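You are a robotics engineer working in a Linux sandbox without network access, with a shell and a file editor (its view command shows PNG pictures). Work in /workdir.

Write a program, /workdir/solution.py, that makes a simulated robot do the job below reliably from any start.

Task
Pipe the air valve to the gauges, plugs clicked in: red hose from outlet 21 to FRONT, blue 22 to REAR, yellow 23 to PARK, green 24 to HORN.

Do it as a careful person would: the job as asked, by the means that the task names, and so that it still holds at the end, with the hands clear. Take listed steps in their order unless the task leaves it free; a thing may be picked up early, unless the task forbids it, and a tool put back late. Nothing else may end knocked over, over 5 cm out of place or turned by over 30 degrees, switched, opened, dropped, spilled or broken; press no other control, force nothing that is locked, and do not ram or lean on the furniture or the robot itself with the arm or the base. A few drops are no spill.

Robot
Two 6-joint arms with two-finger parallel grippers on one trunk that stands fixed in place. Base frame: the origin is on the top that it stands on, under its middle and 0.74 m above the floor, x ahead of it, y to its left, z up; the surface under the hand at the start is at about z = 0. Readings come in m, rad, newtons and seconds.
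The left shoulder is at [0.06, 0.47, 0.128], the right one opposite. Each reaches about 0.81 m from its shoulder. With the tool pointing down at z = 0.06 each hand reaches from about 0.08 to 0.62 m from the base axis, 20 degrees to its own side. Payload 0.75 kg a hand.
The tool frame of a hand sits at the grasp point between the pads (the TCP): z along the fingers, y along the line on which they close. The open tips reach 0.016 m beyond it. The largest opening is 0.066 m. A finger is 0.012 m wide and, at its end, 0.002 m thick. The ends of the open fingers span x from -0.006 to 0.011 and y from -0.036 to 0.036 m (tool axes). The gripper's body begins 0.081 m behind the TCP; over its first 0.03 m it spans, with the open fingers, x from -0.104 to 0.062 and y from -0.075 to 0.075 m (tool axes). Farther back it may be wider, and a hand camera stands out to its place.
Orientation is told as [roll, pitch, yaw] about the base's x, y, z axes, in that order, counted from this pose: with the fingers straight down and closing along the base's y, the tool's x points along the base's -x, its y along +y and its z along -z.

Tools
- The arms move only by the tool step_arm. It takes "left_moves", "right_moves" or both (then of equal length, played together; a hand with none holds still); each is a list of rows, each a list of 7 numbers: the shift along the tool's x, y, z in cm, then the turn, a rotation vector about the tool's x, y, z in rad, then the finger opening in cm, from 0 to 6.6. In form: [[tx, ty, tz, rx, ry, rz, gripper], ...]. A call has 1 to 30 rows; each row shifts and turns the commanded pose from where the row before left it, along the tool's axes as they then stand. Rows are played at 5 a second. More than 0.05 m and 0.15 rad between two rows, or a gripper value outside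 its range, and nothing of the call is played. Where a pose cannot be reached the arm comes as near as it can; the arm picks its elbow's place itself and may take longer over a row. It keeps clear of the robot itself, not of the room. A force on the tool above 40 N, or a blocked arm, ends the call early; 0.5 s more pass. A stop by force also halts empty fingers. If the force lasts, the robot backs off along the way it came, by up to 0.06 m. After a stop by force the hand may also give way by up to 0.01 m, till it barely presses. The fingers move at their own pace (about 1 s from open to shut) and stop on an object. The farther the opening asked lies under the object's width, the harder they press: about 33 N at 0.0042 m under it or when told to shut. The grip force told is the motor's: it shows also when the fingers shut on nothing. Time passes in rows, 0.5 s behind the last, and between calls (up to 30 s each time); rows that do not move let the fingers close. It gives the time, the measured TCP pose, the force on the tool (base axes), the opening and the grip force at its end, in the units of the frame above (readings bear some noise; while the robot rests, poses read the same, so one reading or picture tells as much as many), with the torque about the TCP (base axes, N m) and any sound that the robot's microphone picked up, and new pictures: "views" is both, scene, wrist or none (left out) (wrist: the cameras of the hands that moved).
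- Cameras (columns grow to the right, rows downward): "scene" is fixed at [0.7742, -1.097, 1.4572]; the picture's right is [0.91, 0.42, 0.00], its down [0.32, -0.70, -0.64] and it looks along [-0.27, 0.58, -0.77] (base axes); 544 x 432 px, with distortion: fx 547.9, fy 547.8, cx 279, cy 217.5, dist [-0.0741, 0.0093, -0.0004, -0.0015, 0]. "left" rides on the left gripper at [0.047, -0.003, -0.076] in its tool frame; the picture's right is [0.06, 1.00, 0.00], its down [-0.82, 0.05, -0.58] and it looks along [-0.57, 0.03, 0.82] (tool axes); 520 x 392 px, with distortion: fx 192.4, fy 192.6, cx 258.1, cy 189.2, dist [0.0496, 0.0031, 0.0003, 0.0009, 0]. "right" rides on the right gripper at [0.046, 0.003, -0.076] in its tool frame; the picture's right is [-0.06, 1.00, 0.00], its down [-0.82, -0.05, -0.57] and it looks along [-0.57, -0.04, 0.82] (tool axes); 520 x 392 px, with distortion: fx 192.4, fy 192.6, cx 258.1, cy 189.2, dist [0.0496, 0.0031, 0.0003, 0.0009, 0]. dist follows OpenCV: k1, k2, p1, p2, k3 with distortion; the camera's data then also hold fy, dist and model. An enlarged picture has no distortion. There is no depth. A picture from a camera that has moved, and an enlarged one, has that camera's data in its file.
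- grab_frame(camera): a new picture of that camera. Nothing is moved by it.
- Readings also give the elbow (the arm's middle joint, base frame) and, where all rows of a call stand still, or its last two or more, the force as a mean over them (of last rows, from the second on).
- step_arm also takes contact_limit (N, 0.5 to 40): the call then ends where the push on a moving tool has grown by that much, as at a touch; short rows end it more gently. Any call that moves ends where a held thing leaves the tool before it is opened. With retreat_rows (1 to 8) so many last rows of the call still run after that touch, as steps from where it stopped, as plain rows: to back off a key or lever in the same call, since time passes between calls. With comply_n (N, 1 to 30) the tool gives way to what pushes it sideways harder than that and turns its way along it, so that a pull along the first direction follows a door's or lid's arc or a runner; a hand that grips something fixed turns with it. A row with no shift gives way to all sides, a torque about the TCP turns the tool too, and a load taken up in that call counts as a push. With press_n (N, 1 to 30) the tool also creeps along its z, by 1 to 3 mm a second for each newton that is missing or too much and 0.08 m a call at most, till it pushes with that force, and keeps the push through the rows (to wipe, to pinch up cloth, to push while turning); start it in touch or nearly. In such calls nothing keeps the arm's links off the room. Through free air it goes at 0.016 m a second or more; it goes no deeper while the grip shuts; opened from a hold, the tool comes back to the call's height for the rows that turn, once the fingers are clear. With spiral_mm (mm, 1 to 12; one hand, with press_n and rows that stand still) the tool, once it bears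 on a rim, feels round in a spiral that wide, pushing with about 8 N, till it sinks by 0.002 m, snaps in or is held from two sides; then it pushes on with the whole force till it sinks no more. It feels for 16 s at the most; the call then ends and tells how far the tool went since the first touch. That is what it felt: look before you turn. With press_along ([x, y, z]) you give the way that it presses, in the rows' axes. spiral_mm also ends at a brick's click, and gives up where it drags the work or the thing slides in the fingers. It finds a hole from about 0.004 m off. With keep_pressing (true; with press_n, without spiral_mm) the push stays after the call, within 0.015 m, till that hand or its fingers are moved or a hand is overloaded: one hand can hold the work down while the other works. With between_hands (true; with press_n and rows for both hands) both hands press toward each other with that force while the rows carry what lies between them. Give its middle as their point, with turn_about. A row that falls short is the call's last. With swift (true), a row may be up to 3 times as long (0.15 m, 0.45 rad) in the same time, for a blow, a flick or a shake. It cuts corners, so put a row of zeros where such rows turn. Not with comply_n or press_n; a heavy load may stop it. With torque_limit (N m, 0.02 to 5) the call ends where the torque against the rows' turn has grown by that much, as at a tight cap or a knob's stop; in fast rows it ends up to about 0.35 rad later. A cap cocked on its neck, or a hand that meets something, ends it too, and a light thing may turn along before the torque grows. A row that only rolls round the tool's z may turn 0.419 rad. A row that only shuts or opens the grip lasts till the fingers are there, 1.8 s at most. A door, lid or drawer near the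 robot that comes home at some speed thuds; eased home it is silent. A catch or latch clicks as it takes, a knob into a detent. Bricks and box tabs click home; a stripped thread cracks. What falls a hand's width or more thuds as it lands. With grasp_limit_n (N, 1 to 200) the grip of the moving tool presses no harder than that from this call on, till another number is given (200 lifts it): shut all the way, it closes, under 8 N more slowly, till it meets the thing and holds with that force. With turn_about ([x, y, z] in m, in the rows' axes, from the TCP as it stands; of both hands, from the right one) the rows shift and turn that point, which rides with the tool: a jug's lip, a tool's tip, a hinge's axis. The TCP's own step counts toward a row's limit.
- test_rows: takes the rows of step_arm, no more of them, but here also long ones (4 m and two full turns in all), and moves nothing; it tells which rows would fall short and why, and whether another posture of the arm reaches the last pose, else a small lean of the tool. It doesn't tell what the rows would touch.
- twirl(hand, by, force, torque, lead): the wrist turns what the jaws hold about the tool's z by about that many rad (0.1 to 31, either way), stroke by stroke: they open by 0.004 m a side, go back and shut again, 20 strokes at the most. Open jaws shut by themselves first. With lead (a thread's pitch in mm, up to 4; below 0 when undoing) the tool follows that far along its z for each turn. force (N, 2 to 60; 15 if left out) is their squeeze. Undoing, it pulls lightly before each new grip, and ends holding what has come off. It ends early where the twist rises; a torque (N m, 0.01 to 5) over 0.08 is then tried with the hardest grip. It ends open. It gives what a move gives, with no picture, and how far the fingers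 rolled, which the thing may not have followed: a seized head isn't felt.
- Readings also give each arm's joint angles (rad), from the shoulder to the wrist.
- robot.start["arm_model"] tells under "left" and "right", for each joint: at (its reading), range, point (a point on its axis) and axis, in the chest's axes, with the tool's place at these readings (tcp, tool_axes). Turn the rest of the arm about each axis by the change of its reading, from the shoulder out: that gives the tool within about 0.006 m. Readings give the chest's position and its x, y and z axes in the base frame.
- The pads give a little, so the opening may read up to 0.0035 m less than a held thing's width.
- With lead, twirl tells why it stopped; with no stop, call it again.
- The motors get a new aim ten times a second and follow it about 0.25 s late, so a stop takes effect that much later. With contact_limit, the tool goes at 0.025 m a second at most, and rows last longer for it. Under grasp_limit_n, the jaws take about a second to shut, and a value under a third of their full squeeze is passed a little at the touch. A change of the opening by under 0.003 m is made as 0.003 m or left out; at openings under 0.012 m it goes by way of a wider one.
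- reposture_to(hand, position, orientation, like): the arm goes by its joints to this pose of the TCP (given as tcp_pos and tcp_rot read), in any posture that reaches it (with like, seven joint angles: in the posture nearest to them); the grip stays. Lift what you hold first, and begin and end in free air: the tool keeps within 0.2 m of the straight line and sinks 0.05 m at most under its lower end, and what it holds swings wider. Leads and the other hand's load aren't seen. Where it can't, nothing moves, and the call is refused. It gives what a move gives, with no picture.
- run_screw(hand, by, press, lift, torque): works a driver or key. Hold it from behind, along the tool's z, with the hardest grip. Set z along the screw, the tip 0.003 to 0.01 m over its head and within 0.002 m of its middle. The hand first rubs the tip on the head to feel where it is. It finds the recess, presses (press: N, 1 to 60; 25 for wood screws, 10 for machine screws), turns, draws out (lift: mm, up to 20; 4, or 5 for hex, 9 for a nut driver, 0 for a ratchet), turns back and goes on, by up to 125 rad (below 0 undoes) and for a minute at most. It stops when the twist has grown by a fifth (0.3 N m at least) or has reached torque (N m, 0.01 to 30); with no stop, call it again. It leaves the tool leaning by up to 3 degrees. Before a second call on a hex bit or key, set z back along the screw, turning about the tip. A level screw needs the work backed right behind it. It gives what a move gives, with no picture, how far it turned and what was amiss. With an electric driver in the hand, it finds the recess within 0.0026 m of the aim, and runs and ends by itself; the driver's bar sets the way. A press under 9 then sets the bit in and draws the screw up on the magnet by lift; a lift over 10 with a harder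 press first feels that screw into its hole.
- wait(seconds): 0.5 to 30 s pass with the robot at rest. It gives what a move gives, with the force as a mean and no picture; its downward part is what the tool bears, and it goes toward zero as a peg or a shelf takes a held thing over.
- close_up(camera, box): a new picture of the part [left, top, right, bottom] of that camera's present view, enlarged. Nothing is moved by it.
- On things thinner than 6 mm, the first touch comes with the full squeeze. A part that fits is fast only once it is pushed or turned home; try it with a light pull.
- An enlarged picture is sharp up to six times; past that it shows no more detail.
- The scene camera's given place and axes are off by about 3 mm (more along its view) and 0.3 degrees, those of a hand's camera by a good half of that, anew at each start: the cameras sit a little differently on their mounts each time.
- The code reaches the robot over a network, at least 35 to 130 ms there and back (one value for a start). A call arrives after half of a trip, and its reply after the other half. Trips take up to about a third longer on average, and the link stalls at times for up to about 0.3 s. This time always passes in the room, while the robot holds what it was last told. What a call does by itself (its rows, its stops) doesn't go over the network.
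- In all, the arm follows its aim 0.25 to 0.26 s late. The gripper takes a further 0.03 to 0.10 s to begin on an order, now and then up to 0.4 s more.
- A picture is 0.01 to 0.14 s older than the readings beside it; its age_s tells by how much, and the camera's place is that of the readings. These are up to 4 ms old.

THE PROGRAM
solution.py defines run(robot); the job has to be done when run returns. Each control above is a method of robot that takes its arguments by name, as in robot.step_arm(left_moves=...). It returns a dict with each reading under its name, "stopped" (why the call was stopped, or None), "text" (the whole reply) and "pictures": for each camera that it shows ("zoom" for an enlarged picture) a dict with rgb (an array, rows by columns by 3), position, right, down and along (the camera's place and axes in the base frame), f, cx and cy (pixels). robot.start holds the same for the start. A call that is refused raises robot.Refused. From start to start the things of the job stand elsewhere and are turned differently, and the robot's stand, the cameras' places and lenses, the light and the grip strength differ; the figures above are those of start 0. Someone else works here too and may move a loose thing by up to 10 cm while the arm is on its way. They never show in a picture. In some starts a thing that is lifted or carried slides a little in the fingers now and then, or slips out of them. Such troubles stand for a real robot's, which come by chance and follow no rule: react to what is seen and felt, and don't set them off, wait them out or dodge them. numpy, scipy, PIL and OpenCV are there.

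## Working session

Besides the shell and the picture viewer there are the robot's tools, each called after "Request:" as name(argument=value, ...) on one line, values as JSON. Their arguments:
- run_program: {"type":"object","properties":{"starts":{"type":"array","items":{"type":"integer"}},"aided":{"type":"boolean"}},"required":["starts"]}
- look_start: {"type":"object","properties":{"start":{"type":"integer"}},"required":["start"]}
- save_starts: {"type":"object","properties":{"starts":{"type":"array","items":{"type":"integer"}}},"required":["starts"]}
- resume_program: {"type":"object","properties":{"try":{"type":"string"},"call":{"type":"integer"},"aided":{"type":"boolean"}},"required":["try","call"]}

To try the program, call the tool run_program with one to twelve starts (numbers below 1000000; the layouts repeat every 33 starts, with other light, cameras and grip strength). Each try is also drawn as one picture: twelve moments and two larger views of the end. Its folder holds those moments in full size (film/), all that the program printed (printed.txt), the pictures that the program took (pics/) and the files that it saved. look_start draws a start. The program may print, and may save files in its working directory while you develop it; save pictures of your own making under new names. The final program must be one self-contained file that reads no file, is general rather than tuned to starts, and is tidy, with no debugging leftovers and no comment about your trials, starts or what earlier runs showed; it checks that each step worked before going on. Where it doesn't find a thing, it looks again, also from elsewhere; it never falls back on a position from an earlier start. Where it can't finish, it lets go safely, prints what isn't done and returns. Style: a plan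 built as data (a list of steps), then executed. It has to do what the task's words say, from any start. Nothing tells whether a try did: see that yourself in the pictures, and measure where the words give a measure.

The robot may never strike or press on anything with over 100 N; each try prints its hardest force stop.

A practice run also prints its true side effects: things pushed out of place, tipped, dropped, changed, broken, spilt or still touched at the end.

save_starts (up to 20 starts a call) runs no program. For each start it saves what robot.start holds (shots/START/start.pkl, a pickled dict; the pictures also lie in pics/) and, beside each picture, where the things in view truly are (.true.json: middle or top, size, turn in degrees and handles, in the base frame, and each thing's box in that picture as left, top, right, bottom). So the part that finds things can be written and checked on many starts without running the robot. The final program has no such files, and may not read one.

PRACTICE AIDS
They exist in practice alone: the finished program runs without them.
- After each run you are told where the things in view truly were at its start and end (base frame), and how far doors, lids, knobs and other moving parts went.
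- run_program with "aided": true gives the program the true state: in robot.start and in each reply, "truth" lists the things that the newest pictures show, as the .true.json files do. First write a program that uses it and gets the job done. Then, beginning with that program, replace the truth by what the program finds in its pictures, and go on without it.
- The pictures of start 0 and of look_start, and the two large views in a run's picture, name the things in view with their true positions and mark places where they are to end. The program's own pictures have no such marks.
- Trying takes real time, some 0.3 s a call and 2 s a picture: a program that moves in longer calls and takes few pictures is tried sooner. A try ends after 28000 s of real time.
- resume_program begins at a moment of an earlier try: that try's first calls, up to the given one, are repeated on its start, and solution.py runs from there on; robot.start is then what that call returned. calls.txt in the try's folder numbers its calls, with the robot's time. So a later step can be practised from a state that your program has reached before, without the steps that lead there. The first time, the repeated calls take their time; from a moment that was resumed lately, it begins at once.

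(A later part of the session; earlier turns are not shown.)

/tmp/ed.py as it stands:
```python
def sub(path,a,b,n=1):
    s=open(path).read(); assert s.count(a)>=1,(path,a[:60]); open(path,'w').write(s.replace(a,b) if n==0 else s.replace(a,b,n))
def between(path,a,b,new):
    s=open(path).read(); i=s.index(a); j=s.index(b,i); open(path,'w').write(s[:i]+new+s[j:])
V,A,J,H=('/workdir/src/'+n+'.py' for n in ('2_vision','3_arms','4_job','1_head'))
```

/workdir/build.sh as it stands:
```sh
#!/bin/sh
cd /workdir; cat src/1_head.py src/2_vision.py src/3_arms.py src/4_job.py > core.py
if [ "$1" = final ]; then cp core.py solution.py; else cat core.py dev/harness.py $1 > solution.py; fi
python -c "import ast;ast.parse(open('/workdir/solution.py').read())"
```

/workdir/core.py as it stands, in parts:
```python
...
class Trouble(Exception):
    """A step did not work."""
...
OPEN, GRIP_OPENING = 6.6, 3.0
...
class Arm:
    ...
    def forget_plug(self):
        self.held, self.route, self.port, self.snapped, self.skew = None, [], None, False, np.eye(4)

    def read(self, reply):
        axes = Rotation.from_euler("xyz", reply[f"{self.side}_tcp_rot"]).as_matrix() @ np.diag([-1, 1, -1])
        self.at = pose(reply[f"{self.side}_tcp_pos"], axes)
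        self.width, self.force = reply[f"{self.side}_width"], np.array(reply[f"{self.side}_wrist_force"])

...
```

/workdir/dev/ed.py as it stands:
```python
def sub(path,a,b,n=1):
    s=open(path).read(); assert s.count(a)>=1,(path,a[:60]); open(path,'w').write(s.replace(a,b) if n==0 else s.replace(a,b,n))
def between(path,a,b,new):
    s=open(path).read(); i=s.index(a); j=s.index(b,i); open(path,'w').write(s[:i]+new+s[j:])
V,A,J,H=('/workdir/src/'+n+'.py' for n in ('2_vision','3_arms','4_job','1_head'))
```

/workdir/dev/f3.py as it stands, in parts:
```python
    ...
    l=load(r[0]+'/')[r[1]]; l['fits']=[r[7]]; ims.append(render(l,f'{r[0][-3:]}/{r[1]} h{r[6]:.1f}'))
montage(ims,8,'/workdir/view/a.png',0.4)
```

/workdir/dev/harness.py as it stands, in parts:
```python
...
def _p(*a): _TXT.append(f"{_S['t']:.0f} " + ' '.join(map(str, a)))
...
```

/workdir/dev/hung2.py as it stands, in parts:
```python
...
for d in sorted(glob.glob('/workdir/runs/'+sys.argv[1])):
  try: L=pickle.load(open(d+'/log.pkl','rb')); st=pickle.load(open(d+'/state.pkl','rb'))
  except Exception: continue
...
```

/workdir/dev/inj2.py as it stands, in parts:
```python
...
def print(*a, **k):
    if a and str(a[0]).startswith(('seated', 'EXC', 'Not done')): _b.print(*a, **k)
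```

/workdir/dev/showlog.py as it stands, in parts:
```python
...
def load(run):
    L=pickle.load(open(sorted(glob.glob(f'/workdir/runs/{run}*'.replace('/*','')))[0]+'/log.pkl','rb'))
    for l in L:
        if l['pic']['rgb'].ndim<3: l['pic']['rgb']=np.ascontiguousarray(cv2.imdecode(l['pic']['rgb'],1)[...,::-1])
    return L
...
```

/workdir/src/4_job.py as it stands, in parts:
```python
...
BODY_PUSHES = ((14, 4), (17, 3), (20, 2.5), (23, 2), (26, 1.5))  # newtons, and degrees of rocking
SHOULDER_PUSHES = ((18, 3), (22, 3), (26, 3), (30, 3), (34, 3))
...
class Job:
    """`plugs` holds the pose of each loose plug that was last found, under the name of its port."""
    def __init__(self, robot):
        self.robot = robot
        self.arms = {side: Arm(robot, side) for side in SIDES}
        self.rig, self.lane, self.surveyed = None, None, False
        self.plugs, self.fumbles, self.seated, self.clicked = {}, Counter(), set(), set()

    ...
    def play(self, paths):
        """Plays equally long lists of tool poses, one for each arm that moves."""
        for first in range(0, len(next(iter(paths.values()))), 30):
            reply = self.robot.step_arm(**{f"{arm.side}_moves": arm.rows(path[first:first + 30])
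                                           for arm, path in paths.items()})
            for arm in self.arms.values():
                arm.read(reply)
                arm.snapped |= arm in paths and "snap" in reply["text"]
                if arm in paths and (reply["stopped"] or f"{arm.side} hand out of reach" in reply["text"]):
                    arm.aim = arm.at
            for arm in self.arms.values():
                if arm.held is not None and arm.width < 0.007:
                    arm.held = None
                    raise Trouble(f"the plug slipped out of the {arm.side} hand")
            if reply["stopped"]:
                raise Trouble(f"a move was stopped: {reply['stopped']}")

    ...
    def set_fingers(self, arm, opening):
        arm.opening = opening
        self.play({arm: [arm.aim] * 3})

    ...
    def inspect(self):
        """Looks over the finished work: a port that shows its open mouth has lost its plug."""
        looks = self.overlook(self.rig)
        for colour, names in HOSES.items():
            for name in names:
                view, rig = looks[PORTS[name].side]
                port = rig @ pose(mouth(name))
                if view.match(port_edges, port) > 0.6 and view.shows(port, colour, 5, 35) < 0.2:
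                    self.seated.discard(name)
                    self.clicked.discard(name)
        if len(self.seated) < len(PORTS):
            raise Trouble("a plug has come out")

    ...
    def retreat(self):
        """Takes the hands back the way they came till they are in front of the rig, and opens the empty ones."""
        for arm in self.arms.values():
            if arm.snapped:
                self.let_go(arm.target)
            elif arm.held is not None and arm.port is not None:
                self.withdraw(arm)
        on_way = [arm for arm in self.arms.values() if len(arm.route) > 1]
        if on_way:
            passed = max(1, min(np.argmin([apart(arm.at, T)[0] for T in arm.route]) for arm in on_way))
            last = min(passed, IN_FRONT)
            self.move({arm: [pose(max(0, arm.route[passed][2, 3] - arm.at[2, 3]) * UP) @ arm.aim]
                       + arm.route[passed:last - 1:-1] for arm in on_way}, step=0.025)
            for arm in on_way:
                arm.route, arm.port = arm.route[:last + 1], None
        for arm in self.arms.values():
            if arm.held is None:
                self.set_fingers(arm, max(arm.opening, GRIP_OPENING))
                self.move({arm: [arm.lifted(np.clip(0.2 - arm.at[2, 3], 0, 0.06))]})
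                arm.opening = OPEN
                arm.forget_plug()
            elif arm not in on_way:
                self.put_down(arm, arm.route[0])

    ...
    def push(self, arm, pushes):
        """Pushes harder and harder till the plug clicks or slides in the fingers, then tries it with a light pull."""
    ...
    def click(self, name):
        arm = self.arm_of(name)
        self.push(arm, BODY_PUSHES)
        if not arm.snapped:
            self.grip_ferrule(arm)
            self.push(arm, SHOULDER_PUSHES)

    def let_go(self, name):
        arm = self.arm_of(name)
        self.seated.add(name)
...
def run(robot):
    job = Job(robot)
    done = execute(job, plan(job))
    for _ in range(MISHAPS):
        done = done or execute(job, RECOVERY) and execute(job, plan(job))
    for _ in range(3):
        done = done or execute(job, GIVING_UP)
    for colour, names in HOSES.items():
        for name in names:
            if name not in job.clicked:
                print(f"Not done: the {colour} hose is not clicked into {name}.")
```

```bash
cd /workdir/dev && python - <<'EOF'
from ed import *
sub(A, '''        self.held, self.route, self.port, self.snapped, self.skew = None, [], None, False, np.eye(4)
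''', '''        self.held, self.route, self.port, self.skew = None, [], None, np.eye(4)
        self.snapped, self.stops = False, 0
''')
sub(J, '''                arm.snapped |= arm in paths and "snap" in reply["text"]
''', '''                arm.snapped |= arm in paths and "snap" in reply["text"]
                arm.stops += f"({arm.side} hand)" in (reply["stopped"] or "")
''')
sub(J, '''                self.let_go(arm.target)
            elif arm.held is not None and arm.port is not None:
''', '''                self.let_go(arm.target)
            elif arm.held is not None and arm.stops > 1:  # its plug is caught on something
                arm.held = None
                self.set_fingers(arm, GRIP_OPENING)
            elif arm.held is not None and arm.port is not None:
''')
EOF
cd /workdir && ./build.sh
```

```text
(no output)
```

Request:
run_program(starts=[405,407,411,413,414,416,418,421,422,424,425,426])

```text
start 405: the program ran to its end; ended at 720 s after 330 calls; force stops 0; side effects: none; picture: runs/056_start405/film.png
truly, at the start (base frame, m): red air hose middle [0.363, -0.013, 0.016]; red hose plug middle [0.377, -0.266, 0.019], turned -86.0 degrees; red hose plug middle [0.351, 0.241, 0.019], turned -85.0 degrees; blue air hose middle [0.443, -0.009, 0.016]; blue hose plug middle [0.457, -0.262, 0.019], turned -86.0 degrees; blue hose plug middle [0.431, 0.245, 0.019], turned -86.0 degrees; yellow air hose middle [0.327, -0.079, 0.016]; yellow hose plug middle [0.34, -0.332, 0.019], turned -86.0 degrees; yellow hose plug middle [0.315, 0.175, 0.019], turned -86.0 degrees; green air hose middle [0.407, -0.075, 0.016]; green hose plug middle [0.42, -0.328, 0.019], turned -86.0 degrees; green hose plug middle [0.395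, 0.179, 0.019], turned -86.0 degrees; air valve test rig middle [0.22, -0.052, 0.058], turned 93.0 degrees; air valve job board middle [0.308, -0.047, 0.006], turned 93.0 degrees
truly, at the end (base frame, m): red air hose middle [0.244, -0.09, 0.195]; red hose plug middle [0.258, -0.202, 0.071], turned 71.0 degrees; red hose plug middle [0.238, 0.023, 0.07], turned 76.0 degrees; blue air hose middle [0.235, -0.005, 0.188]; blue hose plug middle [0.255, -0.142, 0.07], turned 60.0 degrees; blue hose plug middle [0.232, 0.132, 0.07], turned 83.0 degrees; yellow air hose middle [0.228, -0.119, 0.198]; yellow hose plug middle [0.199, -0.205, 0.07], turned 80.0 degrees; yellow hose plug middle [0.241, -0.032, 0.07], turned 27.0 degrees; green air hose middle [0.216, -0.032, 0.195]; green hose plug middle [0.195, -0.145, 0.071], turned 59.0 degrees; green hose plug middle [0.235, 0.077, 0.07], turned 27.0 degrees; air valve test rig middle [0.219, -0.054, 0.058], turned 93.0 degrees; air valve job board middle [0.308, -0.048, 0.006], turned 93.0 degrees
seated 8 real 2270

start 407: the program ran to its end; ended at 950 s after 458 calls; force stops 0; side effects: none; picture: runs/056_start407/film.png
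truly, at the start (base frame, m): red air hose middle [0.373, 0.027, 0.016]; red hose plug middle [0.389, -0.226, 0.019], turned -86.0 degrees; red hose plug middle [0.357, 0.28, 0.019], turned -85.0 degrees; blue air hose middle [0.452, 0.032, 0.016]; blue hose plug middle [0.469, -0.22, 0.019], turned -85.0 degrees; blue hose plug middle [0.437, 0.286, 0.019], turned -85.0 degrees; yellow air hose middle [0.337, -0.039, 0.016]; yellow hose plug middle [0.353, -0.292, 0.019], turned -86.0 degrees; yellow hose plug middle [0.321, 0.214, 0.019], turned -85.0 degrees; green air hose middle [0.417, -0.034, 0.016]; green hose plug middle [0.433, -0.287, 0.019], turned -86.0 degrees; green hose plug middle [0.401, 0.219, 0.019], turned -85.0 degrees; air valve test rig middle [0.23, -0.014, 0.058], turned 94.0 degrees; air valve job board middle [0.317, -0.008, 0.006], turned 94.0 degrees
truly, at the end (base frame, m): red air hose middle [0.254, -0.05, 0.195]; red hose plug middle [0.271, -0.162, 0.07], turned 72.0 degrees; red hose plug middle [0.246, 0.062, 0.07], turned 81.0 degrees; blue air hose middle [0.245, 0.034, 0.189]; blue hose plug middle [0.267, -0.102, 0.071], turned 61.0 degrees; blue hose plug middle [0.239, 0.172, 0.07], turned 111.0 degrees; yellow air hose middle [0.239, -0.08, 0.199]; yellow hose plug middle [0.211, -0.166, 0.07], turned 80.0 degrees; yellow hose plug middle [0.25, 0.008, 0.07], turned 47.0 degrees; green air hose middle [0.229, 0.004, 0.195]; green hose plug middle [0.207, -0.106, 0.07], turned 0.0 degrees; green hose plug middle [0.243, 0.117, 0.07], turned 60.0 degrees; air valve test rig middle [0.229, -0.014, 0.058], turned 94.0 degrees; air valve job board middle [0.317, -0.008, 0.006], turned 94.0 degrees
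59s [take red FRONT] Step pick_up did not work: the plug slipped out of the left hand.
658s [take green HORN] Step pick_up did not work: the plug slipped out of the right hand.
752s [enter HORN] Step enter did not work: the plug has turned in the left hand.
seated 8 real 2715

start 411: the program ran to its end; ended at 644 s after 304 calls; force stops 0; side effects: none; picture: runs/056_start411/film.png
truly, at the start (base frame, m): red air hose middle [0.396, -0.032, 0.016]; red hose plug middle [0.42, -0.285, 0.019], turned -84.0 degrees; red hose plug middle [0.373, 0.22, 0.019], turned -83.0 degrees; blue air hose middle [0.476, -0.025, 0.016]; blue hose plug middle [0.5, -0.277, 0.019], turned -84.0 degrees; blue hose plug middle [0.453, 0.228, 0.019], turned -83.0 degrees; yellow air hose middle [0.362, -0.1, 0.016]; yellow hose plug middle [0.387, -0.352, 0.019], turned -84.0 degrees; yellow hose plug middle [0.339, 0.153, 0.019], turned -83.0 degrees; green air hose middle [0.442, -0.092, 0.016]; green hose plug middle [0.466, -0.345, 0.019], turned -84.0 degrees; green hose plug middle [0.419, 0.16, 0.019], turned -83.0 degrees; air valve test rig middle [0.254, -0.078, 0.058], turned 95.0 degrees; air valve job board middle [0.342, -0.069, 0.006], turned 95.0 degrees
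truly, at the end (base frame, m): red air hose middle [0.278, -0.115, 0.195]; red hose plug middle [0.298, -0.226, 0.07], turned 95.0 degrees; red hose plug middle [0.268, -0.003, 0.07], turned 80.0 degrees; blue air hose middle [0.267, -0.031, 0.188]; blue hose plug middle [0.292, -0.166, 0.07], turned 61.0 degrees; blue hose plug middle [0.258, 0.107, 0.07], turned 116.0 degrees; yellow air hose middle [0.263, -0.144, 0.198]; yellow hose plug middle [0.238, -0.231, 0.07], turned 79.0 degrees; yellow hose plug middle [0.273, -0.057, 0.07], turned 29.0 degrees; green air hose middle [0.249, -0.058, 0.195]; green hose plug middle [0.232, -0.171, 0.07], turned 44.0 degrees; green hose plug middle [0.263, 0.052, 0.071], turned -1.0 degrees; air valve test rig middle [0.253, -0.079, 0.058], turned 95.0 degrees; air valve job board middle [0.342, -0.07, 0.006], turned 95.0 degrees
seated 8 real 2030

start 413: the program ran to its end; ended at 716 s after 327 calls; force stops 0; side effects: none; picture: runs/056_start413/film.png
truly, at the start (base frame, m): red air hose middle [0.379, 0.0, 0.016]; red hose plug middle [0.388, -0.253, 0.019], turned -87.0 degrees; red hose plug middle [0.37, 0.254, 0.019], turned -86.0 degrees; blue air hose middle [0.459, 0.003, 0.016]; blue hose plug middle [0.468, -0.25, 0.019], turned -87.0 degrees; blue hose plug middle [0.45, 0.257, 0.019], turned -87.0 degrees; yellow air hose middle [0.341, -0.065, 0.016]; yellow hose plug middle [0.351, -0.318, 0.019], turned -87.0 degrees; yellow hose plug middle [0.333, 0.188, 0.019], turned -86.0 degrees; green air hose middle [0.421, -0.062, 0.016]; green hose plug middle [0.431, -0.315, 0.019], turned -87.0 degrees; green hose plug middle [0.412, 0.191, 0.019], turned -86.0 degrees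; air valve test rig middle [0.235, -0.037, 0.058], turned 92.0 degrees; air valve job board middle [0.322, -0.034, 0.006], turned 92.0 degrees
truly, at the end (base frame, m): red air hose middle [0.255, -0.075, 0.195]; red hose plug middle [0.268, -0.188, 0.07], turned 71.0 degrees; red hose plug middle [0.252, 0.037, 0.07], turned 44.0 degrees; blue air hose middle [0.248, 0.01, 0.188]; blue hose plug middle [0.266, -0.128, 0.07], turned 59.0 degrees; blue hose plug middle [0.249, 0.147, 0.07], turned 55.0 degrees; yellow air hose middle [0.238, -0.103, 0.199]; yellow hose plug middle [0.208, -0.19, 0.071], turned 77.0 degrees; yellow hose plug middle [0.254, -0.018, 0.07], turned -3.0 degrees; green air hose middle [0.229, -0.017, 0.195]; green hose plug middle [0.206, -0.13, 0.07], turned 34.0 degrees; green hose plug middle [0.251, 0.092, 0.07], turned -3.0 degrees; air valve test rig middle [0.232, -0.039, 0.058], turned 92.0 degrees; air valve job board middle [0.322, -0.034, 0.006], turned 92.0 degrees
seated 8 real 2194

start 414: the program ran to its end; ended at 717 s after 341 calls; force stops 0; side effects: none; picture: runs/056_start414/film.png
truly, at the start (base frame, m): red air hose middle [0.398, 0.071, 0.016]; red hose plug middle [0.388, -0.183, 0.019], turned -92.0 degrees; red hose plug middle [0.408, 0.324, 0.019], turned -91.0 degrees; blue air hose middle [0.477, 0.067, 0.016]; blue hose plug middle [0.468, -0.186, 0.019], turned -91.0 degrees; blue hose plug middle [0.488, 0.321, 0.019], turned -91.0 degrees; yellow air hose middle [0.355, 0.008, 0.016]; yellow hose plug middle [0.345, -0.245, 0.019], turned -92.0 degrees; yellow hose plug middle [0.366, 0.262, 0.019], turned -91.0 degrees; green air hose middle [0.435, 0.005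, 0.016]; green hose plug middle [0.425, -0.248, 0.019], turned -92.0 degrees; green hose plug middle [0.446, 0.258, 0.019], turned -91.0 degrees; air valve test rig middle [0.251, 0.045, 0.058], turned 88.0 degrees; air valve job board middle [0.339, 0.041, 0.006], turned 88.0 degrees
truly, at the end (base frame, m): red air hose middle [0.27, 0.003, 0.195]; red hose plug middle [0.274, -0.108, 0.07], turned 121.0 degrees; red hose plug middle [0.274, 0.117, 0.071], turned 82.0 degrees; blue air hose middle [0.269, 0.089, 0.188]; blue hose plug middle [0.277, -0.048, 0.07], turned 54.0 degrees; blue hose plug middle [0.279, 0.227, 0.07], turned 101.0 degrees; yellow air hose middle [0.251, -0.022, 0.198]; yellow hose plug middle [0.214, -0.106, 0.07], turned 84.0 degrees; yellow hose plug middle [0.272, 0.062, 0.07], turned 26.0 degrees; green air hose middle [0.249, 0.064, 0.195]; green hose plug middle [0.217, -0.046, 0.07], turned 53.0 degrees; green hose plug middle [0.277, 0.172, 0.07], turned 23.0 degrees; air valve test rig middle [0.249, 0.043, 0.058], turned 87.0 degrees; air valve job board middle [0.338, 0.041, 0.006], turned 88.0 degrees
64s [take red FRONT] Step pick_up did not work: the plug slipped out of the left hand.
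seated 8 real 2246

start 416: the program ran to its end; ended at 705 s after 325 calls; force stops 0; side effects: none; picture: runs/056_start416/film.png
truly, at the start (base frame, m): red air hose middle [0.398, 0.088, 0.016]; red hose plug middle [0.402, -0.166, 0.019], turned -89.0 degrees; red hose plug middle [0.396, 0.341, 0.019], turned -88.0 degrees; blue air hose middle [0.478, 0.088, 0.016]; blue hose plug middle [0.482, -0.165, 0.019], turned -88.0 degrees; blue hose plug middle [0.476, 0.342, 0.019], turned -88.0 degrees; yellow air hose middle [0.359, 0.023, 0.016]; yellow hose plug middle [0.363, -0.23, 0.019], turned -89.0 degrees; yellow hose plug middle [0.357, 0.277, 0.019], turned -88.0 degrees; green air hose middle [0.439, 0.024, 0.016]; green hose plug middle [0.443, -0.229, 0.019], turned -89.0 degrees; green hose plug middle [0.437, 0.278, 0.019], turned -88.0 degrees; air valve test rig middle [0.253, 0.054, 0.058], turned 91.0 degrees; air valve job board middle [0.341, 0.055, 0.006], turned 91.0 degrees
truly, at the end (base frame, m): red air hose middle [0.275, 0.016, 0.195]; red hose plug middle [0.286, -0.097, 0.071], turned 88.0 degrees; red hose plug middle [0.274, 0.128, 0.07], turned 80.0 degrees; blue air hose middle [0.27, 0.1, 0.188]; blue hose plug middle [0.285, -0.036, 0.07], turned 30.0 degrees; blue hose plug middle [0.273, 0.238, 0.07], turned 99.0 degrees; yellow air hose middle [0.257, -0.012, 0.199]; yellow hose plug middle [0.226, -0.097, 0.07], turned 77.0 degrees; yellow hose plug middle [0.275, 0.074, 0.07], turned 24.0 degrees; green air hose middle [0.251, 0.075, 0.195]; green hose plug middle [0.225, -0.037, 0.07], turned 30.0 degrees; green hose plug middle [0.273, 0.184, 0.07], turned 24.0 degrees; air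 valve test rig middle [0.253, 0.053, 0.058], turned 91.0 degrees; air valve job board middle [0.341, 0.055, 0.006], turned 91.0 degrees
seated 8 real 2127

start 418: the program ran to its end; ended at 719 s after 332 calls; force stops 0; side effects: none; picture: runs/056_start418/film.png
truly, at the start (base frame, m): red air hose middle [0.374, 0.003, 0.016]; red hose plug middle [0.396, -0.25, 0.019], turned -84.0 degrees; red hose plug middle [0.354, 0.256, 0.019], turned -84.0 degrees; blue air hose middle [0.454, 0.01, 0.016]; blue hose plug middle [0.476, -0.243, 0.019], turned -84.0 degrees; blue hose plug middle [0.433, 0.262, 0.019], turned -84.0 degrees; yellow air hose middle [0.34, -0.064, 0.016]; yellow hose plug middle [0.361, -0.317, 0.019], turned -85.0 degrees; yellow hose plug middle [0.319, 0.188, 0.019], turned -84.0 degrees; green air hose middle [0.419, -0.058, 0.016]; green hose plug middle [0.441, -0.31, 0.019], turned -85.0 degrees; green hose plug middle [0.399, 0.195, 0.019], turned -84.0 degrees; air valve test rig middle [0.232, -0.041, 0.058], turned 95.0 degrees; air valve job board middle [0.32, -0.034, 0.006], turned 95.0 degrees
truly, at the end (base frame, m): red air hose middle [0.256, -0.078, 0.195]; red hose plug middle [0.275, -0.189, 0.07], turned 83.0 degrees; red hose plug middle [0.247, 0.035, 0.07], turned 81.0 degrees; blue air hose middle [0.246, 0.006, 0.188]; blue hose plug middle [0.27, -0.129, 0.07], turned 61.0 degrees; blue hose plug middle [0.238, 0.144, 0.071], turned 111.0 degrees; yellow air hose middle [0.241, -0.107, 0.198]; yellow hose plug middle [0.215, -0.194, 0.07], turned 79.0 degrees; yellow hose plug middle [0.252, -0.02, 0.07], turned 28.0 degrees; green air hose middle [0.228, -0.021,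 0.195]; green hose plug middle [0.21, -0.134, 0.07], turned 60.0 degrees; green hose plug middle [0.243, 0.09, 0.07], turned 28.0 degrees; air valve test rig middle [0.231, -0.042, 0.058], turned 95.0 degrees; air valve job board middle [0.319, -0.034, 0.006], turned 95.0 degrees
seated 8 real 2254

start 421: the program ran to its end; ended at 673 s after 309 calls; force stops 0; side effects: none; picture: runs/056_start421/film.png
truly, at the start (base frame, m): red air hose middle [0.406, 0.012, 0.016]; red hose plug middle [0.414, -0.241, 0.019], turned -88.0 degrees; red hose plug middle [0.4, 0.266, 0.019], turned -87.0 degrees; blue air hose middle [0.486, 0.015, 0.016]; blue hose plug middle [0.494, -0.239, 0.019], turned -87.0 degrees; blue hose plug middle [0.48, 0.268, 0.019], turned -87.0 degrees; yellow air hose middle [0.368, -0.053, 0.016]; yellow hose plug middle [0.375, -0.306, 0.019], turned -88.0 degrees; yellow hose plug middle [0.361, 0.201, 0.019], turned -87.0 degrees; green air hose middle [0.448, -0.05, 0.016]; green hose plug middle [0.455, -0.304, 0.019], turned -88.0 degrees; green hose plug middle [0.441, 0.203, 0.019], turned -87.0 degrees; air valve test rig middle [0.261, -0.024, 0.058], turned 92.0 degrees; air valve job board middle [0.349, -0.021, 0.006], turned 92.0 degrees
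truly, at the end (base frame, m): red air hose middle [0.283, -0.06, 0.195]; red hose plug middle [0.296, -0.173, 0.07], turned 69.0 degrees; red hose plug middle [0.281, 0.052, 0.07], turned 45.0 degrees; blue air hose middle [0.277, 0.024, 0.188]; blue hose plug middle [0.294, -0.113, 0.07], turned 0.0 degrees; blue hose plug middle [0.278, 0.161, 0.07], turned 55.0 degrees; yellow air hose middle [0.265, -0.089, 0.198]; yellow hose plug middle [0.236, -0.175, 0.07], turned 76.0 degrees; yellow hose plug middle [0.282, -0.003, 0.07], turned 16.0 degrees; green air hose middle [0.258, -0.002, 0.194]; green hose plug middle [0.235, -0.115, 0.07], turned -4.0 degrees; green hose plug middle [0.279, 0.107, 0.07], turned 2.0 degrees; air valve test rig middle [0.26, -0.024, 0.058], turned 91.0 degrees; air valve job board middle [0.349, -0.021, 0.006], turned 92.0 degrees
seated 8 real 2127

start 422: the program ran to its end; ended at 653 s after 303 calls; force stops 0; side effects: none; picture: runs/056_start422/film.png
truly, at the start (base frame, m): red air hose middle [0.417, 0.051, 0.016]; red hose plug middle [0.424, -0.202, 0.019], turned -88.0 degrees; red hose plug middle [0.411, 0.304, 0.019], turned -87.0 degrees; blue air hose middle [0.497, 0.053, 0.016]; blue hose plug middle [0.504, -0.2, 0.019], turned -88.0 degrees; blue hose plug middle [0.491, 0.306, 0.019], turned -87.0 degrees; yellow air hose middle [0.378, -0.014, 0.016]; yellow hose plug middle [0.385, -0.267, 0.019], turned -88.0 degrees; yellow hose plug middle [0.373, 0.239, 0.019], turned -87.0 degrees; green air hose middle [0.458, -0.012, 0.016]; green hose plug middle [0.465, -0.265, 0.019], turned -88.0 degrees; green hose plug middle [0.453, 0.241, 0.019], turned -87.0 degrees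; air valve test rig middle [0.272, 0.015, 0.058], turned 91.0 degrees; air valve job board middle [0.36, 0.018, 0.006], turned 91.0 degrees
truly, at the end (base frame, m): red air hose middle [0.293, -0.023, 0.195]; red hose plug middle [0.306, -0.135, 0.07], turned 70.0 degrees; red hose plug middle [0.292, 0.09, 0.07], turned 75.0 degrees; blue air hose middle [0.287, 0.062, 0.188]; blue hose plug middle [0.305, -0.075, 0.07], turned 58.0 degrees; blue hose plug middle [0.289, 0.2, 0.07], turned 84.0 degrees; yellow air hose middle [0.276, -0.051, 0.198]; yellow hose plug middle [0.246, -0.136, 0.07], turned 94.0 degrees; yellow hose plug middle [0.293, 0.035, 0.07], turned 26.0 degrees; green air hose middle [0.267, 0.035, 0.196]; green hose plug middle [0.244, -0.076, 0.071], turned 32.0 degrees; green hose plug middle [0.29, 0.145, 0.071], turned 27.0 degrees; air valve test rig middle [0.271, 0.014, 0.058], turned 91.0 degrees; air valve job board middle [0.36, 0.017, 0.006], turned 91.0 degrees
seated 8 real 2018

start 424: the program ran to its end; ended at 662 s after 308 calls; force stops 0; side effects: none; picture: runs/056_start424/film.png
truly, at the start (base frame, m): red air hose middle [0.409, -0.018, 0.016]; red hose plug middle [0.397, -0.271, 0.019], turned -92.0 degrees; red hose plug middle [0.421, 0.235, 0.019], turned -91.0 degrees; blue air hose middle [0.488, -0.022, 0.016]; blue hose plug middle [0.477, -0.275, 0.019], turned -92.0 degrees; blue hose plug middle [0.501, 0.232, 0.019], turned -91.0 degrees; yellow air hose middle [0.366, -0.08, 0.016]; yellow hose plug middle [0.354, -0.333, 0.019], turned -92.0 degrees; yellow hose plug middle [0.378, 0.173, 0.019], turned -91.0 degrees; green air hose middle [0.445, -0.084, 0.016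]; green hose plug middle [0.434, -0.337, 0.019], turned -92.0 degrees; green hose plug middle [0.458, 0.169, 0.019], turned -91.0 degrees; air valve test rig middle [0.262, -0.043, 0.058], turned 87.0 degrees; air valve job board middle [0.35, -0.047, 0.006], turned 87.0 degrees
truly, at the end (base frame, m): red air hose middle [0.281, -0.084, 0.194]; red hose plug middle [0.285, -0.197, 0.07], turned 122.0 degrees; red hose plug middle [0.287, 0.029, 0.07], turned 67.0 degrees; blue air hose middle [0.281, 0.002, 0.188]; blue hose plug middle [0.288, -0.136, 0.07], turned 54.0 degrees; blue hose plug middle [0.292, 0.139, 0.07], turned 84.0 degrees; yellow air hose middle [0.263, -0.112, 0.198]; yellow hose plug middle [0.226, -0.194, 0.07], turned 133.0 degrees; yellow hose plug middle [0.284, -0.026, 0.07], turned 27.0 degrees; green air hose middle [0.259, -0.022, 0.194]; green hose plug middle [0.228, -0.133, 0.07], turned 53.0 degrees; green hose plug middle [0.29, 0.084, 0.07], turned -9.0 degrees; air valve test rig middle [0.261, -0.045, 0.058], turned 87.0 degrees; air valve job board middle [0.35, -0.048, 0.006], turned 87.0 degrees
seated 8 real 2059

start 425: the program ran to its end; ended at 831 s after 378 calls; force stops 0; side effects: none; picture: runs/056_start425/film.png
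truly, at the start (base frame, m): red air hose middle [0.419, 0.012, 0.016]; red hose plug middle [0.418, -0.242, 0.019], turned -90.0 degrees; red hose plug middle [0.421, 0.265, 0.019], turned -89.0 degrees; blue air hose middle [0.499, 0.011, 0.016]; blue hose plug middle [0.498, -0.242, 0.019], turned -89.0 degrees; blue hose plug middle [0.501, 0.265, 0.019], turned -89.0 degrees; yellow air hose middle [0.379, -0.052, 0.016]; yellow hose plug middle [0.378, -0.305, 0.019], turned -90.0 degrees; yellow hose plug middle [0.381, 0.202, 0.019], turned -89.0 degrees; green air hose middle [0.459, -0.052, 0.016]; green hose plug middle [0.458, -0.306, 0.019], turned -90.0 degrees; green hose plug middle [0.461, 0.201, 0.019], turned -89.0 degrees; air valve test rig middle [0.273, -0.019, 0.058], turned 90.0 degrees; air valve job board middle [0.361, -0.02, 0.006], turned 90.0 degrees
truly, at the end (base frame, m): red air hose middle [0.294, -0.057, 0.195]; red hose plug middle [0.303, -0.17, 0.071], turned 102.0 degrees; red hose plug middle [0.295, 0.055, 0.07], turned 70.0 degrees; blue air hose middle [0.29, 0.028, 0.188]; blue hose plug middle [0.304, -0.11, 0.07], turned 56.0 degrees; blue hose plug middle [0.296, 0.165, 0.07], turned 84.0 degrees; yellow air hose middle [0.277, -0.086, 0.198]; yellow hose plug middle [0.244, -0.17, 0.07], turned 133.0 degrees; yellow hose plug middle [0.295, 0.0, 0.07], turned 51.0 degrees; green air hose middle [0.271, 0.001, 0.195]; green hose plug middle [0.244, -0.11, 0.07], turned 54.0 degrees; green hose plug middle [0.296, 0.11, 0.07], turned 23.0 degrees; air valve test rig middle [0.273, -0.02, 0.058], turned 90.0 degrees; air valve job board middle [0.361, -0.02, 0.006], turned 90.0 degrees
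634s [take green HORN] Step pick_up did not work: the plug slipped out of the left hand.
seated 8 real 2416

start 426: the program ran to its end; ended at 681 s after 311 calls; force stops 0; side effects: none; picture: runs/056_start426/film.png
truly, at the start (base frame, m): red air hose middle [0.394, 0.01, 0.016]; red hose plug middle [0.423, -0.242, 0.019], turned -83.0 degrees; red hose plug middle [0.367, 0.262, 0.019], turned -82.0 degrees; blue air hose middle [0.474, 0.019, 0.016]; blue hose plug middle [0.502, -0.233, 0.019], turned -83.0 degrees; blue hose plug middle [0.447, 0.271, 0.019], turned -82.0 degrees; yellow air hose middle [0.362, -0.058, 0.016]; yellow hose plug middle [0.39, -0.31, 0.019], turned -83.0 degrees; yellow hose plug middle [0.335, 0.194, 0.019], turned -82.0 degrees; green air hose middle [0.441, -0.049, 0.016]; green hose plug middle [0.47, -0.301, 0.019], turned -83.0 degrees; green hose plug middle [0.414, 0.203, 0.019], turned -82.0 degrees; air valve test rig middle [0.253, -0.037, 0.058], turned 96.0 degrees; air valve job board middle [0.341, -0.028, 0.006], turned 96.0 degrees
truly, at the end (base frame, m): red air hose middle [0.278, -0.074, 0.195]; red hose plug middle [0.299, -0.185, 0.071], turned 92.0 degrees; red hose plug middle [0.266, 0.038, 0.07], turned 106.0 degrees; blue air hose middle [0.264, 0.011, 0.189]; blue hose plug middle [0.293, -0.125, 0.071], turned 49.0 degrees; blue hose plug middle [0.254, 0.147, 0.07], turned 77.0 degrees; yellow air hose middle [0.263, -0.104, 0.198]; yellow hose plug middle [0.24, -0.191, 0.07], turned 81.0 degrees; yellow hose plug middle [0.272, -0.016, 0.07], turned 27.0 degrees; green air hose middle [0.248, -0.017, 0.195]; green hose plug middle [0.233, -0.131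, 0.07], turned 61.0 degrees; green hose plug middle [0.26, 0.093, 0.07], turned 29.0 degrees; air valve test rig middle [0.252, -0.039, 0.058], turned 96.0 degrees; air valve job board middle [0.341, -0.028, 0.006], turned 96.0 degrees
seated 8 real 2071
```

```bash
cd /workdir; ls runs/056_start407; cat runs/056_start407/printed.txt | cut -c1-200 | head; grep -h '!!' runs/056_*/trace.txt | sed -E 's/^[0-9]+ +!! call [0-9]+ //; s/row [0-9]+/row N/' | cut -c1-170 | sort | uniq -c | sort -rn | head -20; grep -c FERRULE runs/056_*/trace.txt; grep -c UNREACH runs/056_*/trace.txt
```

```text
calls.txt
film
film.png
log.pkl
pics
printed.txt
solution.py
state.pkl
trace.txt
59s [take red FRONT] Step pick_up did not work: the plug slipped out of the left hand.
658s [take green HORN] Step pick_up did not work: the plug slipped out of the right hand.
752s [enter HORN] Step enter did not work: the plug has turned in the left hand.
seated 8 real 2715
     96  ['heard: snap']
      3 stopped in row N (left hand): the held thing left the tool; the commanded pose is now the measured one []
      1 stopped in row N (right hand): the held thing left the tool; the commanded pose is now the measured one []
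runs/056_start405/trace.txt:0
runs/056_start407/trace.txt:0
runs/056_start411/trace.txt:0
runs/056_start413/trace.txt:0
runs/056_start414/trace.txt:0
runs/056_start416/trace.txt:0
runs/056_start418/trace.txt:0
runs/056_start421/trace.txt:0
runs/056_start422/trace.txt:0
runs/056_start424/trace.txt:0
runs/056_start425/trace.txt:0
runs/056_start426/trace.txt:0
runs/056_start405/trace.txt:0
runs/056_start407/trace.txt:0
runs/056_start411/trace.txt:0
runs/056_start413/trace.txt:0
runs/056_start414/trace.txt:0
runs/056_start416/trace.txt:0
runs/056_start418/trace.txt:0
runs/056_start421/trace.txt:0
runs/056_start422/trace.txt:0
runs/056_start424/trace.txt:0
runs/056_start425/trace.txt:0
runs/056_start426/trace.txt:0
```

View /workdir/runs/056_start407/film.png

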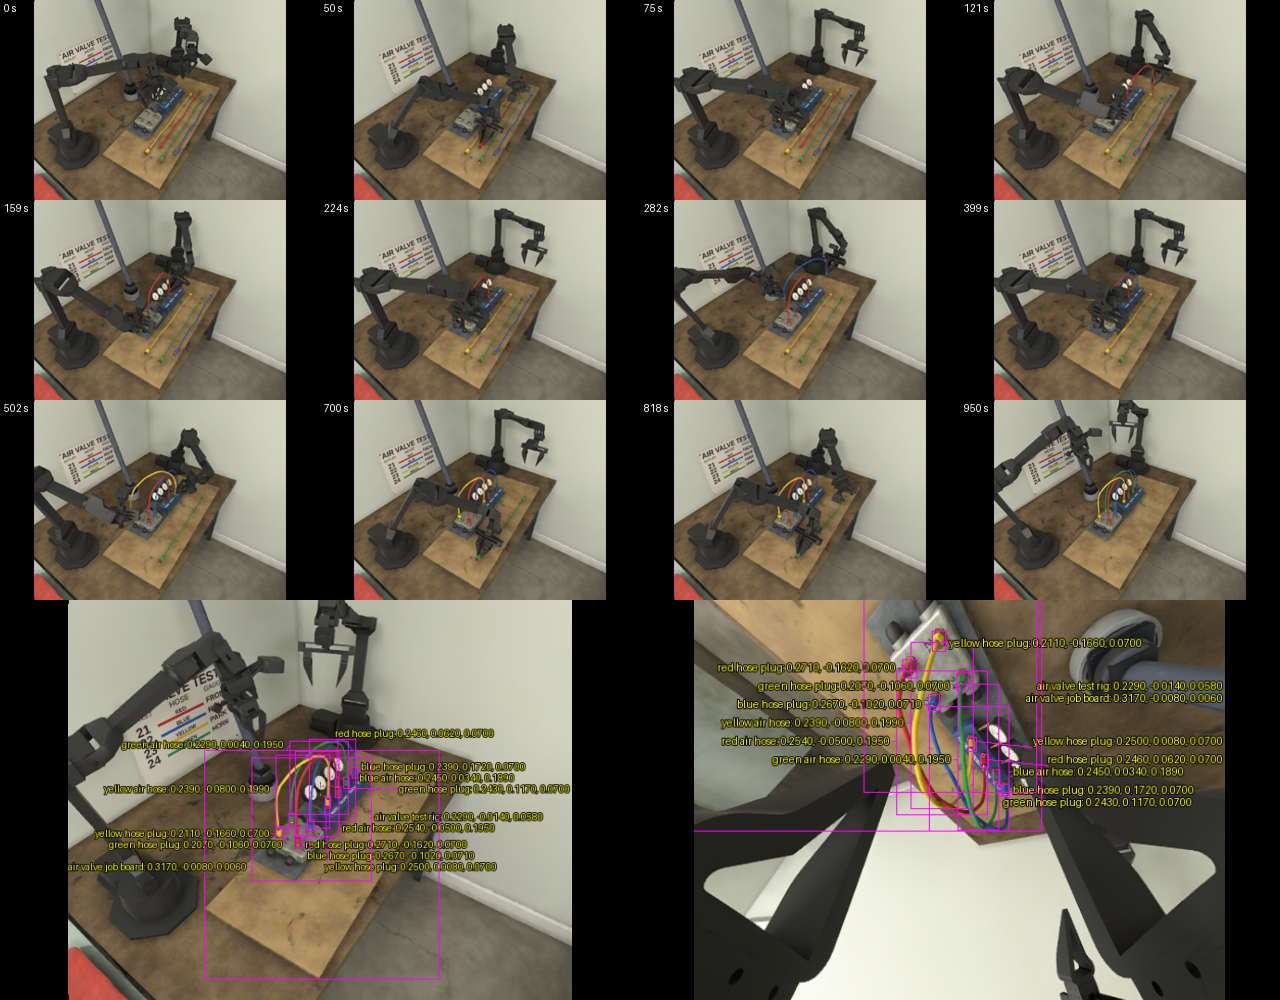

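```bash
cd /workdir; python -m pyflakes core.py 2>&1 | head; python - <<'EOF'
import ast,re,collections
s=open('/workdir/core.py').read(); t=ast.parse(s)
names=[n.name for n in ast.walk(t) if isinstance(n,(ast.FunctionDef,ast.ClassDef))]
names+=[x.id for n in t.body if isinstance(n,ast.Assign) for tg in n.targets for x in ast.walk(tg) if isinstance(x,ast.Name)]
names+=[n.attr for n in ast.walk(t) if isinstance(n,ast.Attribute) and isinstance(n.ctx,ast.Store)]
print([n for n in set(names) if len(re.findall(r'\b'+n+r'\b',s))<2])
print(max(map(len,s.splitlines())), sum(len(l)>120 for l in s.splitlines()), sum(len(l)>125 for l in s.splitlines()))
for f in ast.walk(t):
    if isinstance(f,ast.FunctionDef):
        used={x.id for x in ast.walk(f) if isinstance(x,ast.Name) and isinstance(x.ctx,ast.Load)}
        st={x.id for x in ast.walk(f) if isinstance(x,ast.Name) and isinstance(x.ctx,ast.Store)}|{a.arg for a in f.args.args}
        un=[x for x in st-used if x not in('_','self')]
        if un: print(f.name,un)
EOF
grep -n "#" core.py | cut -c1-170
```

```text
python3.13: No module named pyflakes
['run']
130 22 5
19:# The rig's frame lies level with the ports' mouths: x toward the hoses, y from the valve to the gauges.
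20:# Each port has the hand that serves it and the side it comes from, clear of the plugs seated before.
28:RIG_HEIGHT = 0.059  # of the ports' mouths
29:LYING_HEIGHT, STANDING_HEIGHT = 0.0195, 0.036  # of a plug's middle on the board
31:BLOCKS = [  # x from, x to, y from, y to, top: the plate, the valve, the manifold and the gauges
35:# The plug's frame: z along the nose, from the front of the collar; x through two corners of the hexagon.
37:PLUG_RADIUS, HOSE_SPAN = 8.4 * MM, 0.475  # the span lies between the plugs' middles, with a little slack
45:# ---------------------------------------------------------------- geometry
112:# ---------------------------------------------------------------- edge models: rows of a point and its direction
175:# ---------------------------------------------------------------- pictures
363:        facets = [pose(aside * MM * unit(across)) @ plug for aside in (-6, 0, 6)]  # glare may bleach one of them
381:            hose = self.shows(plug, colour, -44, -37) - self.shows(plug, colour, 10, 17)  # it leaves at the tail
437:# ---------------------------------------------------------------- arms
443:ELBOW_ROOM = 0.57  # how far to the left the elbow may swing, for the wall
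576:# ---------------------------------------------------------------- grasps
618:    if lies_flat(plug):  # its seeming slope and height are the hand's own error
671:# ---------------------------------------------------------------- the job
673:BODY_PUSHES = ((14, 4), (17, 3), (20, 2.5), (23, 2), (26, 1.5))  # newtons, and degrees of rocking
675:LOOKOUTS = [  # x and outward y in the rig's frame, and the camera's distance
677:CATCH_X = 0.165  # where in the rig's frame a loose end is caught
678:DRAW = 0.07  # how far a hoisted hose is drawn away from the hand that catches it
679:SIDEWAYS = 0.46  # the hands look no farther out than this
680:IN_FRONT = 11  # the last waypoint of a route that is in front of the rig
698:    # ---- moving
762:    # ---- looking
790:            # The rig stands level: what tilt it seems to have is the hand's own.
841:        if self.lane is None:  # the first hose leaves its place free for the others
877:    # ---- taking and bringing
922:        leeway = 0.003 * self.fumbles[name]  # an error that comes back each time lies in the camera's mount
992:        # Lowered slowly, the plug scrapes on the board till its swing has died down.
1047:    # ---- after a mishap
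1054:            elif arm.held is not None and arm.stops > 1:  # its plug is caught on something
1088:            if len(self.seated) % 2 and len(arm.route) > IN_FRONT:  # the other end is in its port
1098:    # ---- plugging in
1206:# ---------------------------------------------------------------- the plan
```

```bash
cd /workdir && python - <<'EOF'
import pickle,glob,cv2,numpy as np
tiles=[]
for d in sorted(glob.glob('runs/056_*'))[:8]:
    L=pickle.load(open(d+'/log.pkl','rb'))
    S=[e for e in L if e['tag'].startswith('survey')][-2:]
    for e in S:
        im=cv2.imdecode(e['pic']['rgb'],1)
        im=cv2.resize(im,None,fx=0.72,fy=0.72,interpolation=cv2.INTER_AREA)
        cv2.putText(im,d[-3:]+' '+e['cam'],(3,14),0,0.5,(255,0,255),1)
        tiles.append(im)
h=min(t.shape[0] for t in tiles); w=min(t.shape[1] for t in tiles)
tiles=[t[:h,:w] for t in tiles]
cv2.imwrite('view/a.png',np.vstack([np.hstack(tiles[i:i+4]) for i in range(0,16,4)]))
EOF
```

```text
(no output)
```

View /workdir/view/a.png

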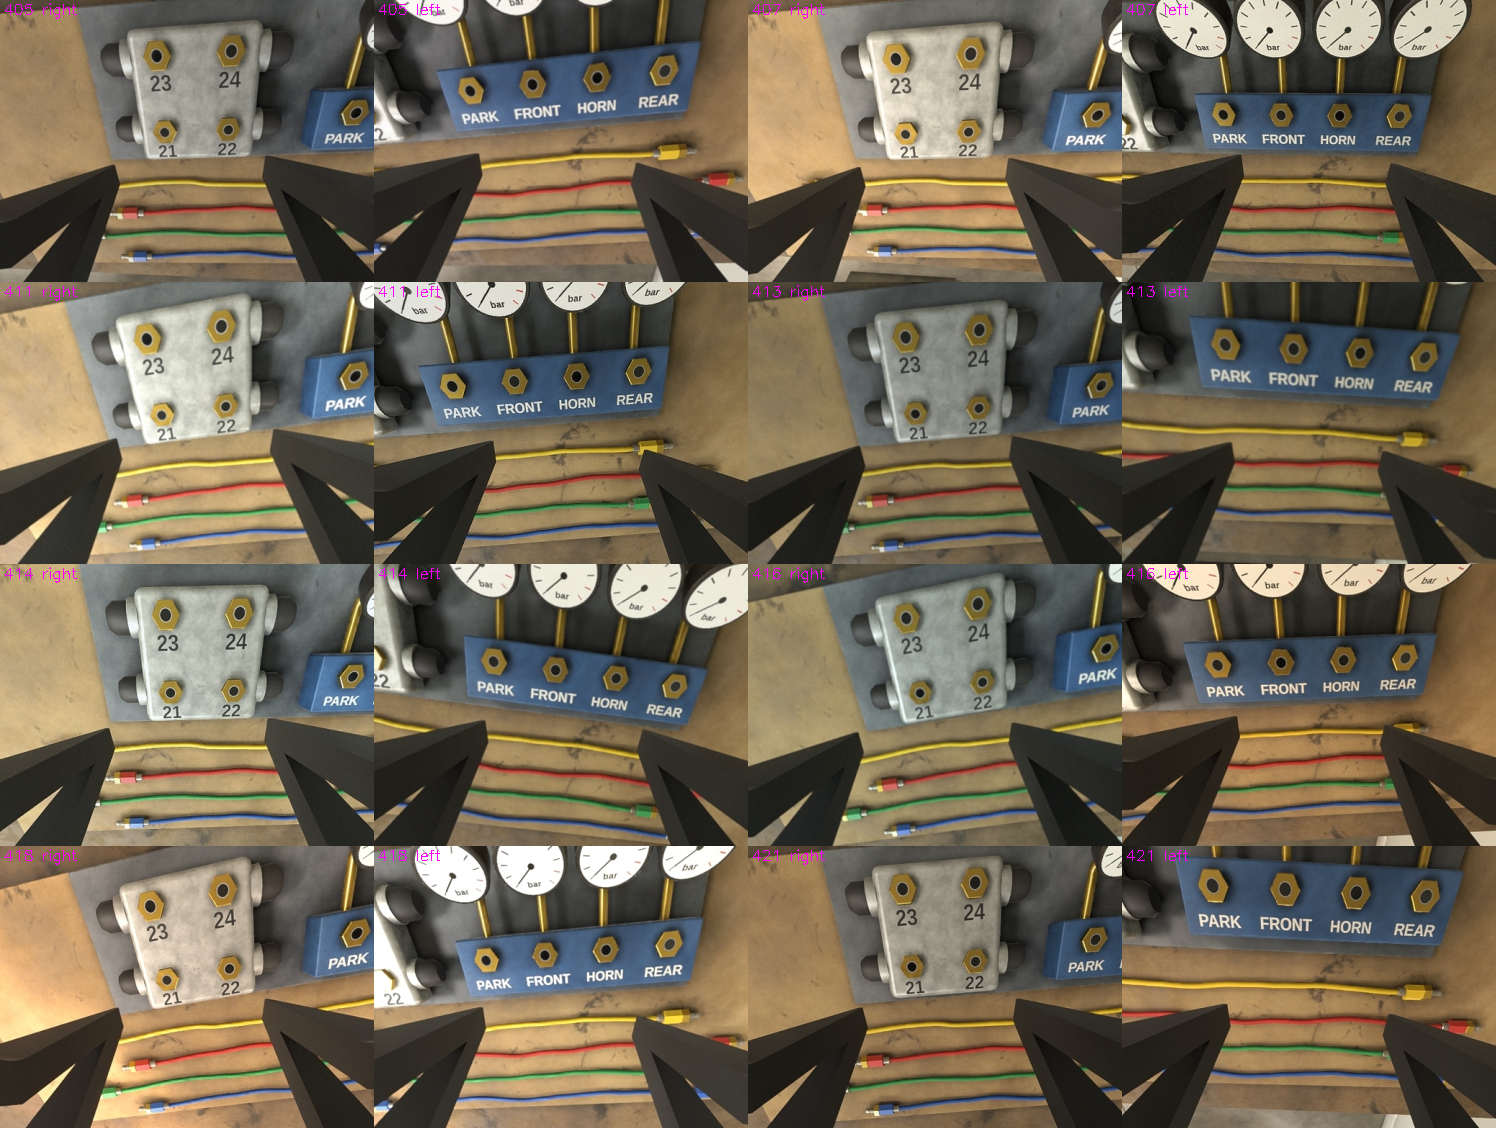

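```bash
cd /workdir && grep -H "Not done" runs/04[5-9]*/printed.txt runs/056*/printed.txt | cut -c1-140 | head -20; grep -c FERRULE runs/04[5-9]*/trace.txt | grep -v ":0"; python - <<'EOF'
import glob,re,collections
c=collections.Counter(); depth=[]
for d in sorted(glob.glob('/workdir/runs/04[5-9]*')+glob.glob('/workdir/runs/056*')):
    try: L=open(d+'/trace.txt').read().split('\n')
    except: continue
    inclick=False; last=None; fer=False
    for l in L:
        if 'STEP click' in l: inclick=True; last=None; fer=False; snap=False
        elif inclick and 'FERRULE' in l: fer=True
        elif inclick and 'snap' in l: snap=True
        elif inclick and ' rock ' in l: last=l.split()[2]
        elif inclick and 'STEP' in l:
            c[(fer,last,snap,l.split()[2])]+=1; inclick=False
for k in sorted(c,key=str): print(k,c[k])
EOF
```

```text
runs/045_start102/printed.txt:Not done: the yellow hose is not clicked into 23.
runs/045_start102/printed.txt:Not done: the yellow hose is not clicked into PARK.
runs/045_start102/printed.txt:Not done: the green hose is not clicked into 24.
runs/045_start102/printed.txt:Not done: the green hose is not clicked into HORN.
runs/047_start122/printed.txt:Not done: the blue hose is not clicked into 22.
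runs/047_start122/printed.txt:Not done: the blue hose is not clicked into REAR.
runs/047_start122/printed.txt:Not done: the yellow hose is not clicked into 23.
runs/047_start122/printed.txt:Not done: the yellow hose is not clicked into PARK.
runs/047_start122/printed.txt:Not done: the green hose is not clicked into 24.
runs/047_start122/printed.txt:Not done: the green hose is not clicked into HORN.
runs/049_start337/printed.txt:Not done: the yellow hose is not clicked into 23.
runs/049_start337/printed.txt:Not done: the yellow hose is not clicked into PARK.
runs/049_start337/printed.txt:Not done: the green hose is not clicked into 24.
runs/049_start337/printed.txt:Not done: the green hose is not clicked into HORN.
runs/045_start100/trace.txt:2
runs/045_start110/trace.txt:1
(False, '17', True, 'let_go') 120
(False, '20', True, 'let_go') 228
(False, '23', True, 'let_go') 50
(False, '26', True, 'let_go') 1
(True, '18', True, 'let_go') 1
(True, '22', True, 'let_go') 1
(True, '26', True, 'let_go') 1
```

```bash
cd /workdir/dev && cp -r ../src /tmp/src_056 && python - <<'EOF'
from ed import *
sub(J, 'self.plugs, self.fumbles, self.seated, self.clicked = {}, Counter(), set(), set()', 'self.plugs, self.fumbles, self.seated = {}, Counter(), set()')
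sub(J, '''                    self.clicked.discard(name)
''', '')
sub(J, '''            self.push(arm, SHOULDER_PUSHES)
''', '''            self.push(arm, SHOULDER_PUSHES)
        if not arm.snapped:
            raise Trouble(f"the plug does not click into port {name}")
''')
sub(J, '''        if arm.snapped:
            self.clicked.add(name)
''', '')
sub(J, 'if name not in job.clicked:', 'if name not in job.seated:')
EOF
cat > inj3.py <<'EOF'

# ---- no-click bench (dev only): the first try at some ports pushes too lightly
_WEAK = {'21', 'REAR', '23'}
_click = Job.click
def _click2(job, name):
    global BODY_PUSHES, SHOULDER_PUSHES
    keep = BODY_PUSHES, SHOULDER_PUSHES
    if name in _WEAK:
        _WEAK.discard(name); BODY_PUSHES, SHOULDER_PUSHES = ((11, 3),), ((10, 3),); _p('INJECT weak', name)
    try: _click(job, name)
    finally: BODY_PUSHES, SHOULDER_PUSHES = keep
Job.click = _click2
EOF
cat resume.py; cd .. && grep -n clicked src/*.py; ./build.sh dev/inj3.py
```

```text
# usage: resume.py RUN CALL [script.py]  -> builds solution.py for resume_program
import sys,pickle,glob,base64,subprocess
run,call=sys.argv[1],int(sys.argv[2])
S=pickle.load(open(glob.glob(f'/workdir/runs/{run}*')[0]+'/state.pkl','rb'))
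st=dict(S[max(k for k in S if k!='pictures' and k<=call)],pictures=S['pictures'])
print(st['step'],st['seated'])
body=open(sys.argv[3]).read() if len(sys.argv)>3 else ''
open('/tmp/extra.py','w').write(f"import base64\n_S['resume']=_pk.loads(base64.b64decode({base64.b64encode(pickle.dumps(st))!r}))\n_S['calls']={call}\n"+body)
subprocess.run(['/workdir/build.sh','/tmp/extra.py'])
src/1_head.py:3:Each hose is taken by its two plugs, one in each hand, bent into an arch and clicked in, the valve end first.
src/4_job.py:672:                print(f"Not done: the {colour} hose is not clicked into {name}.")
```

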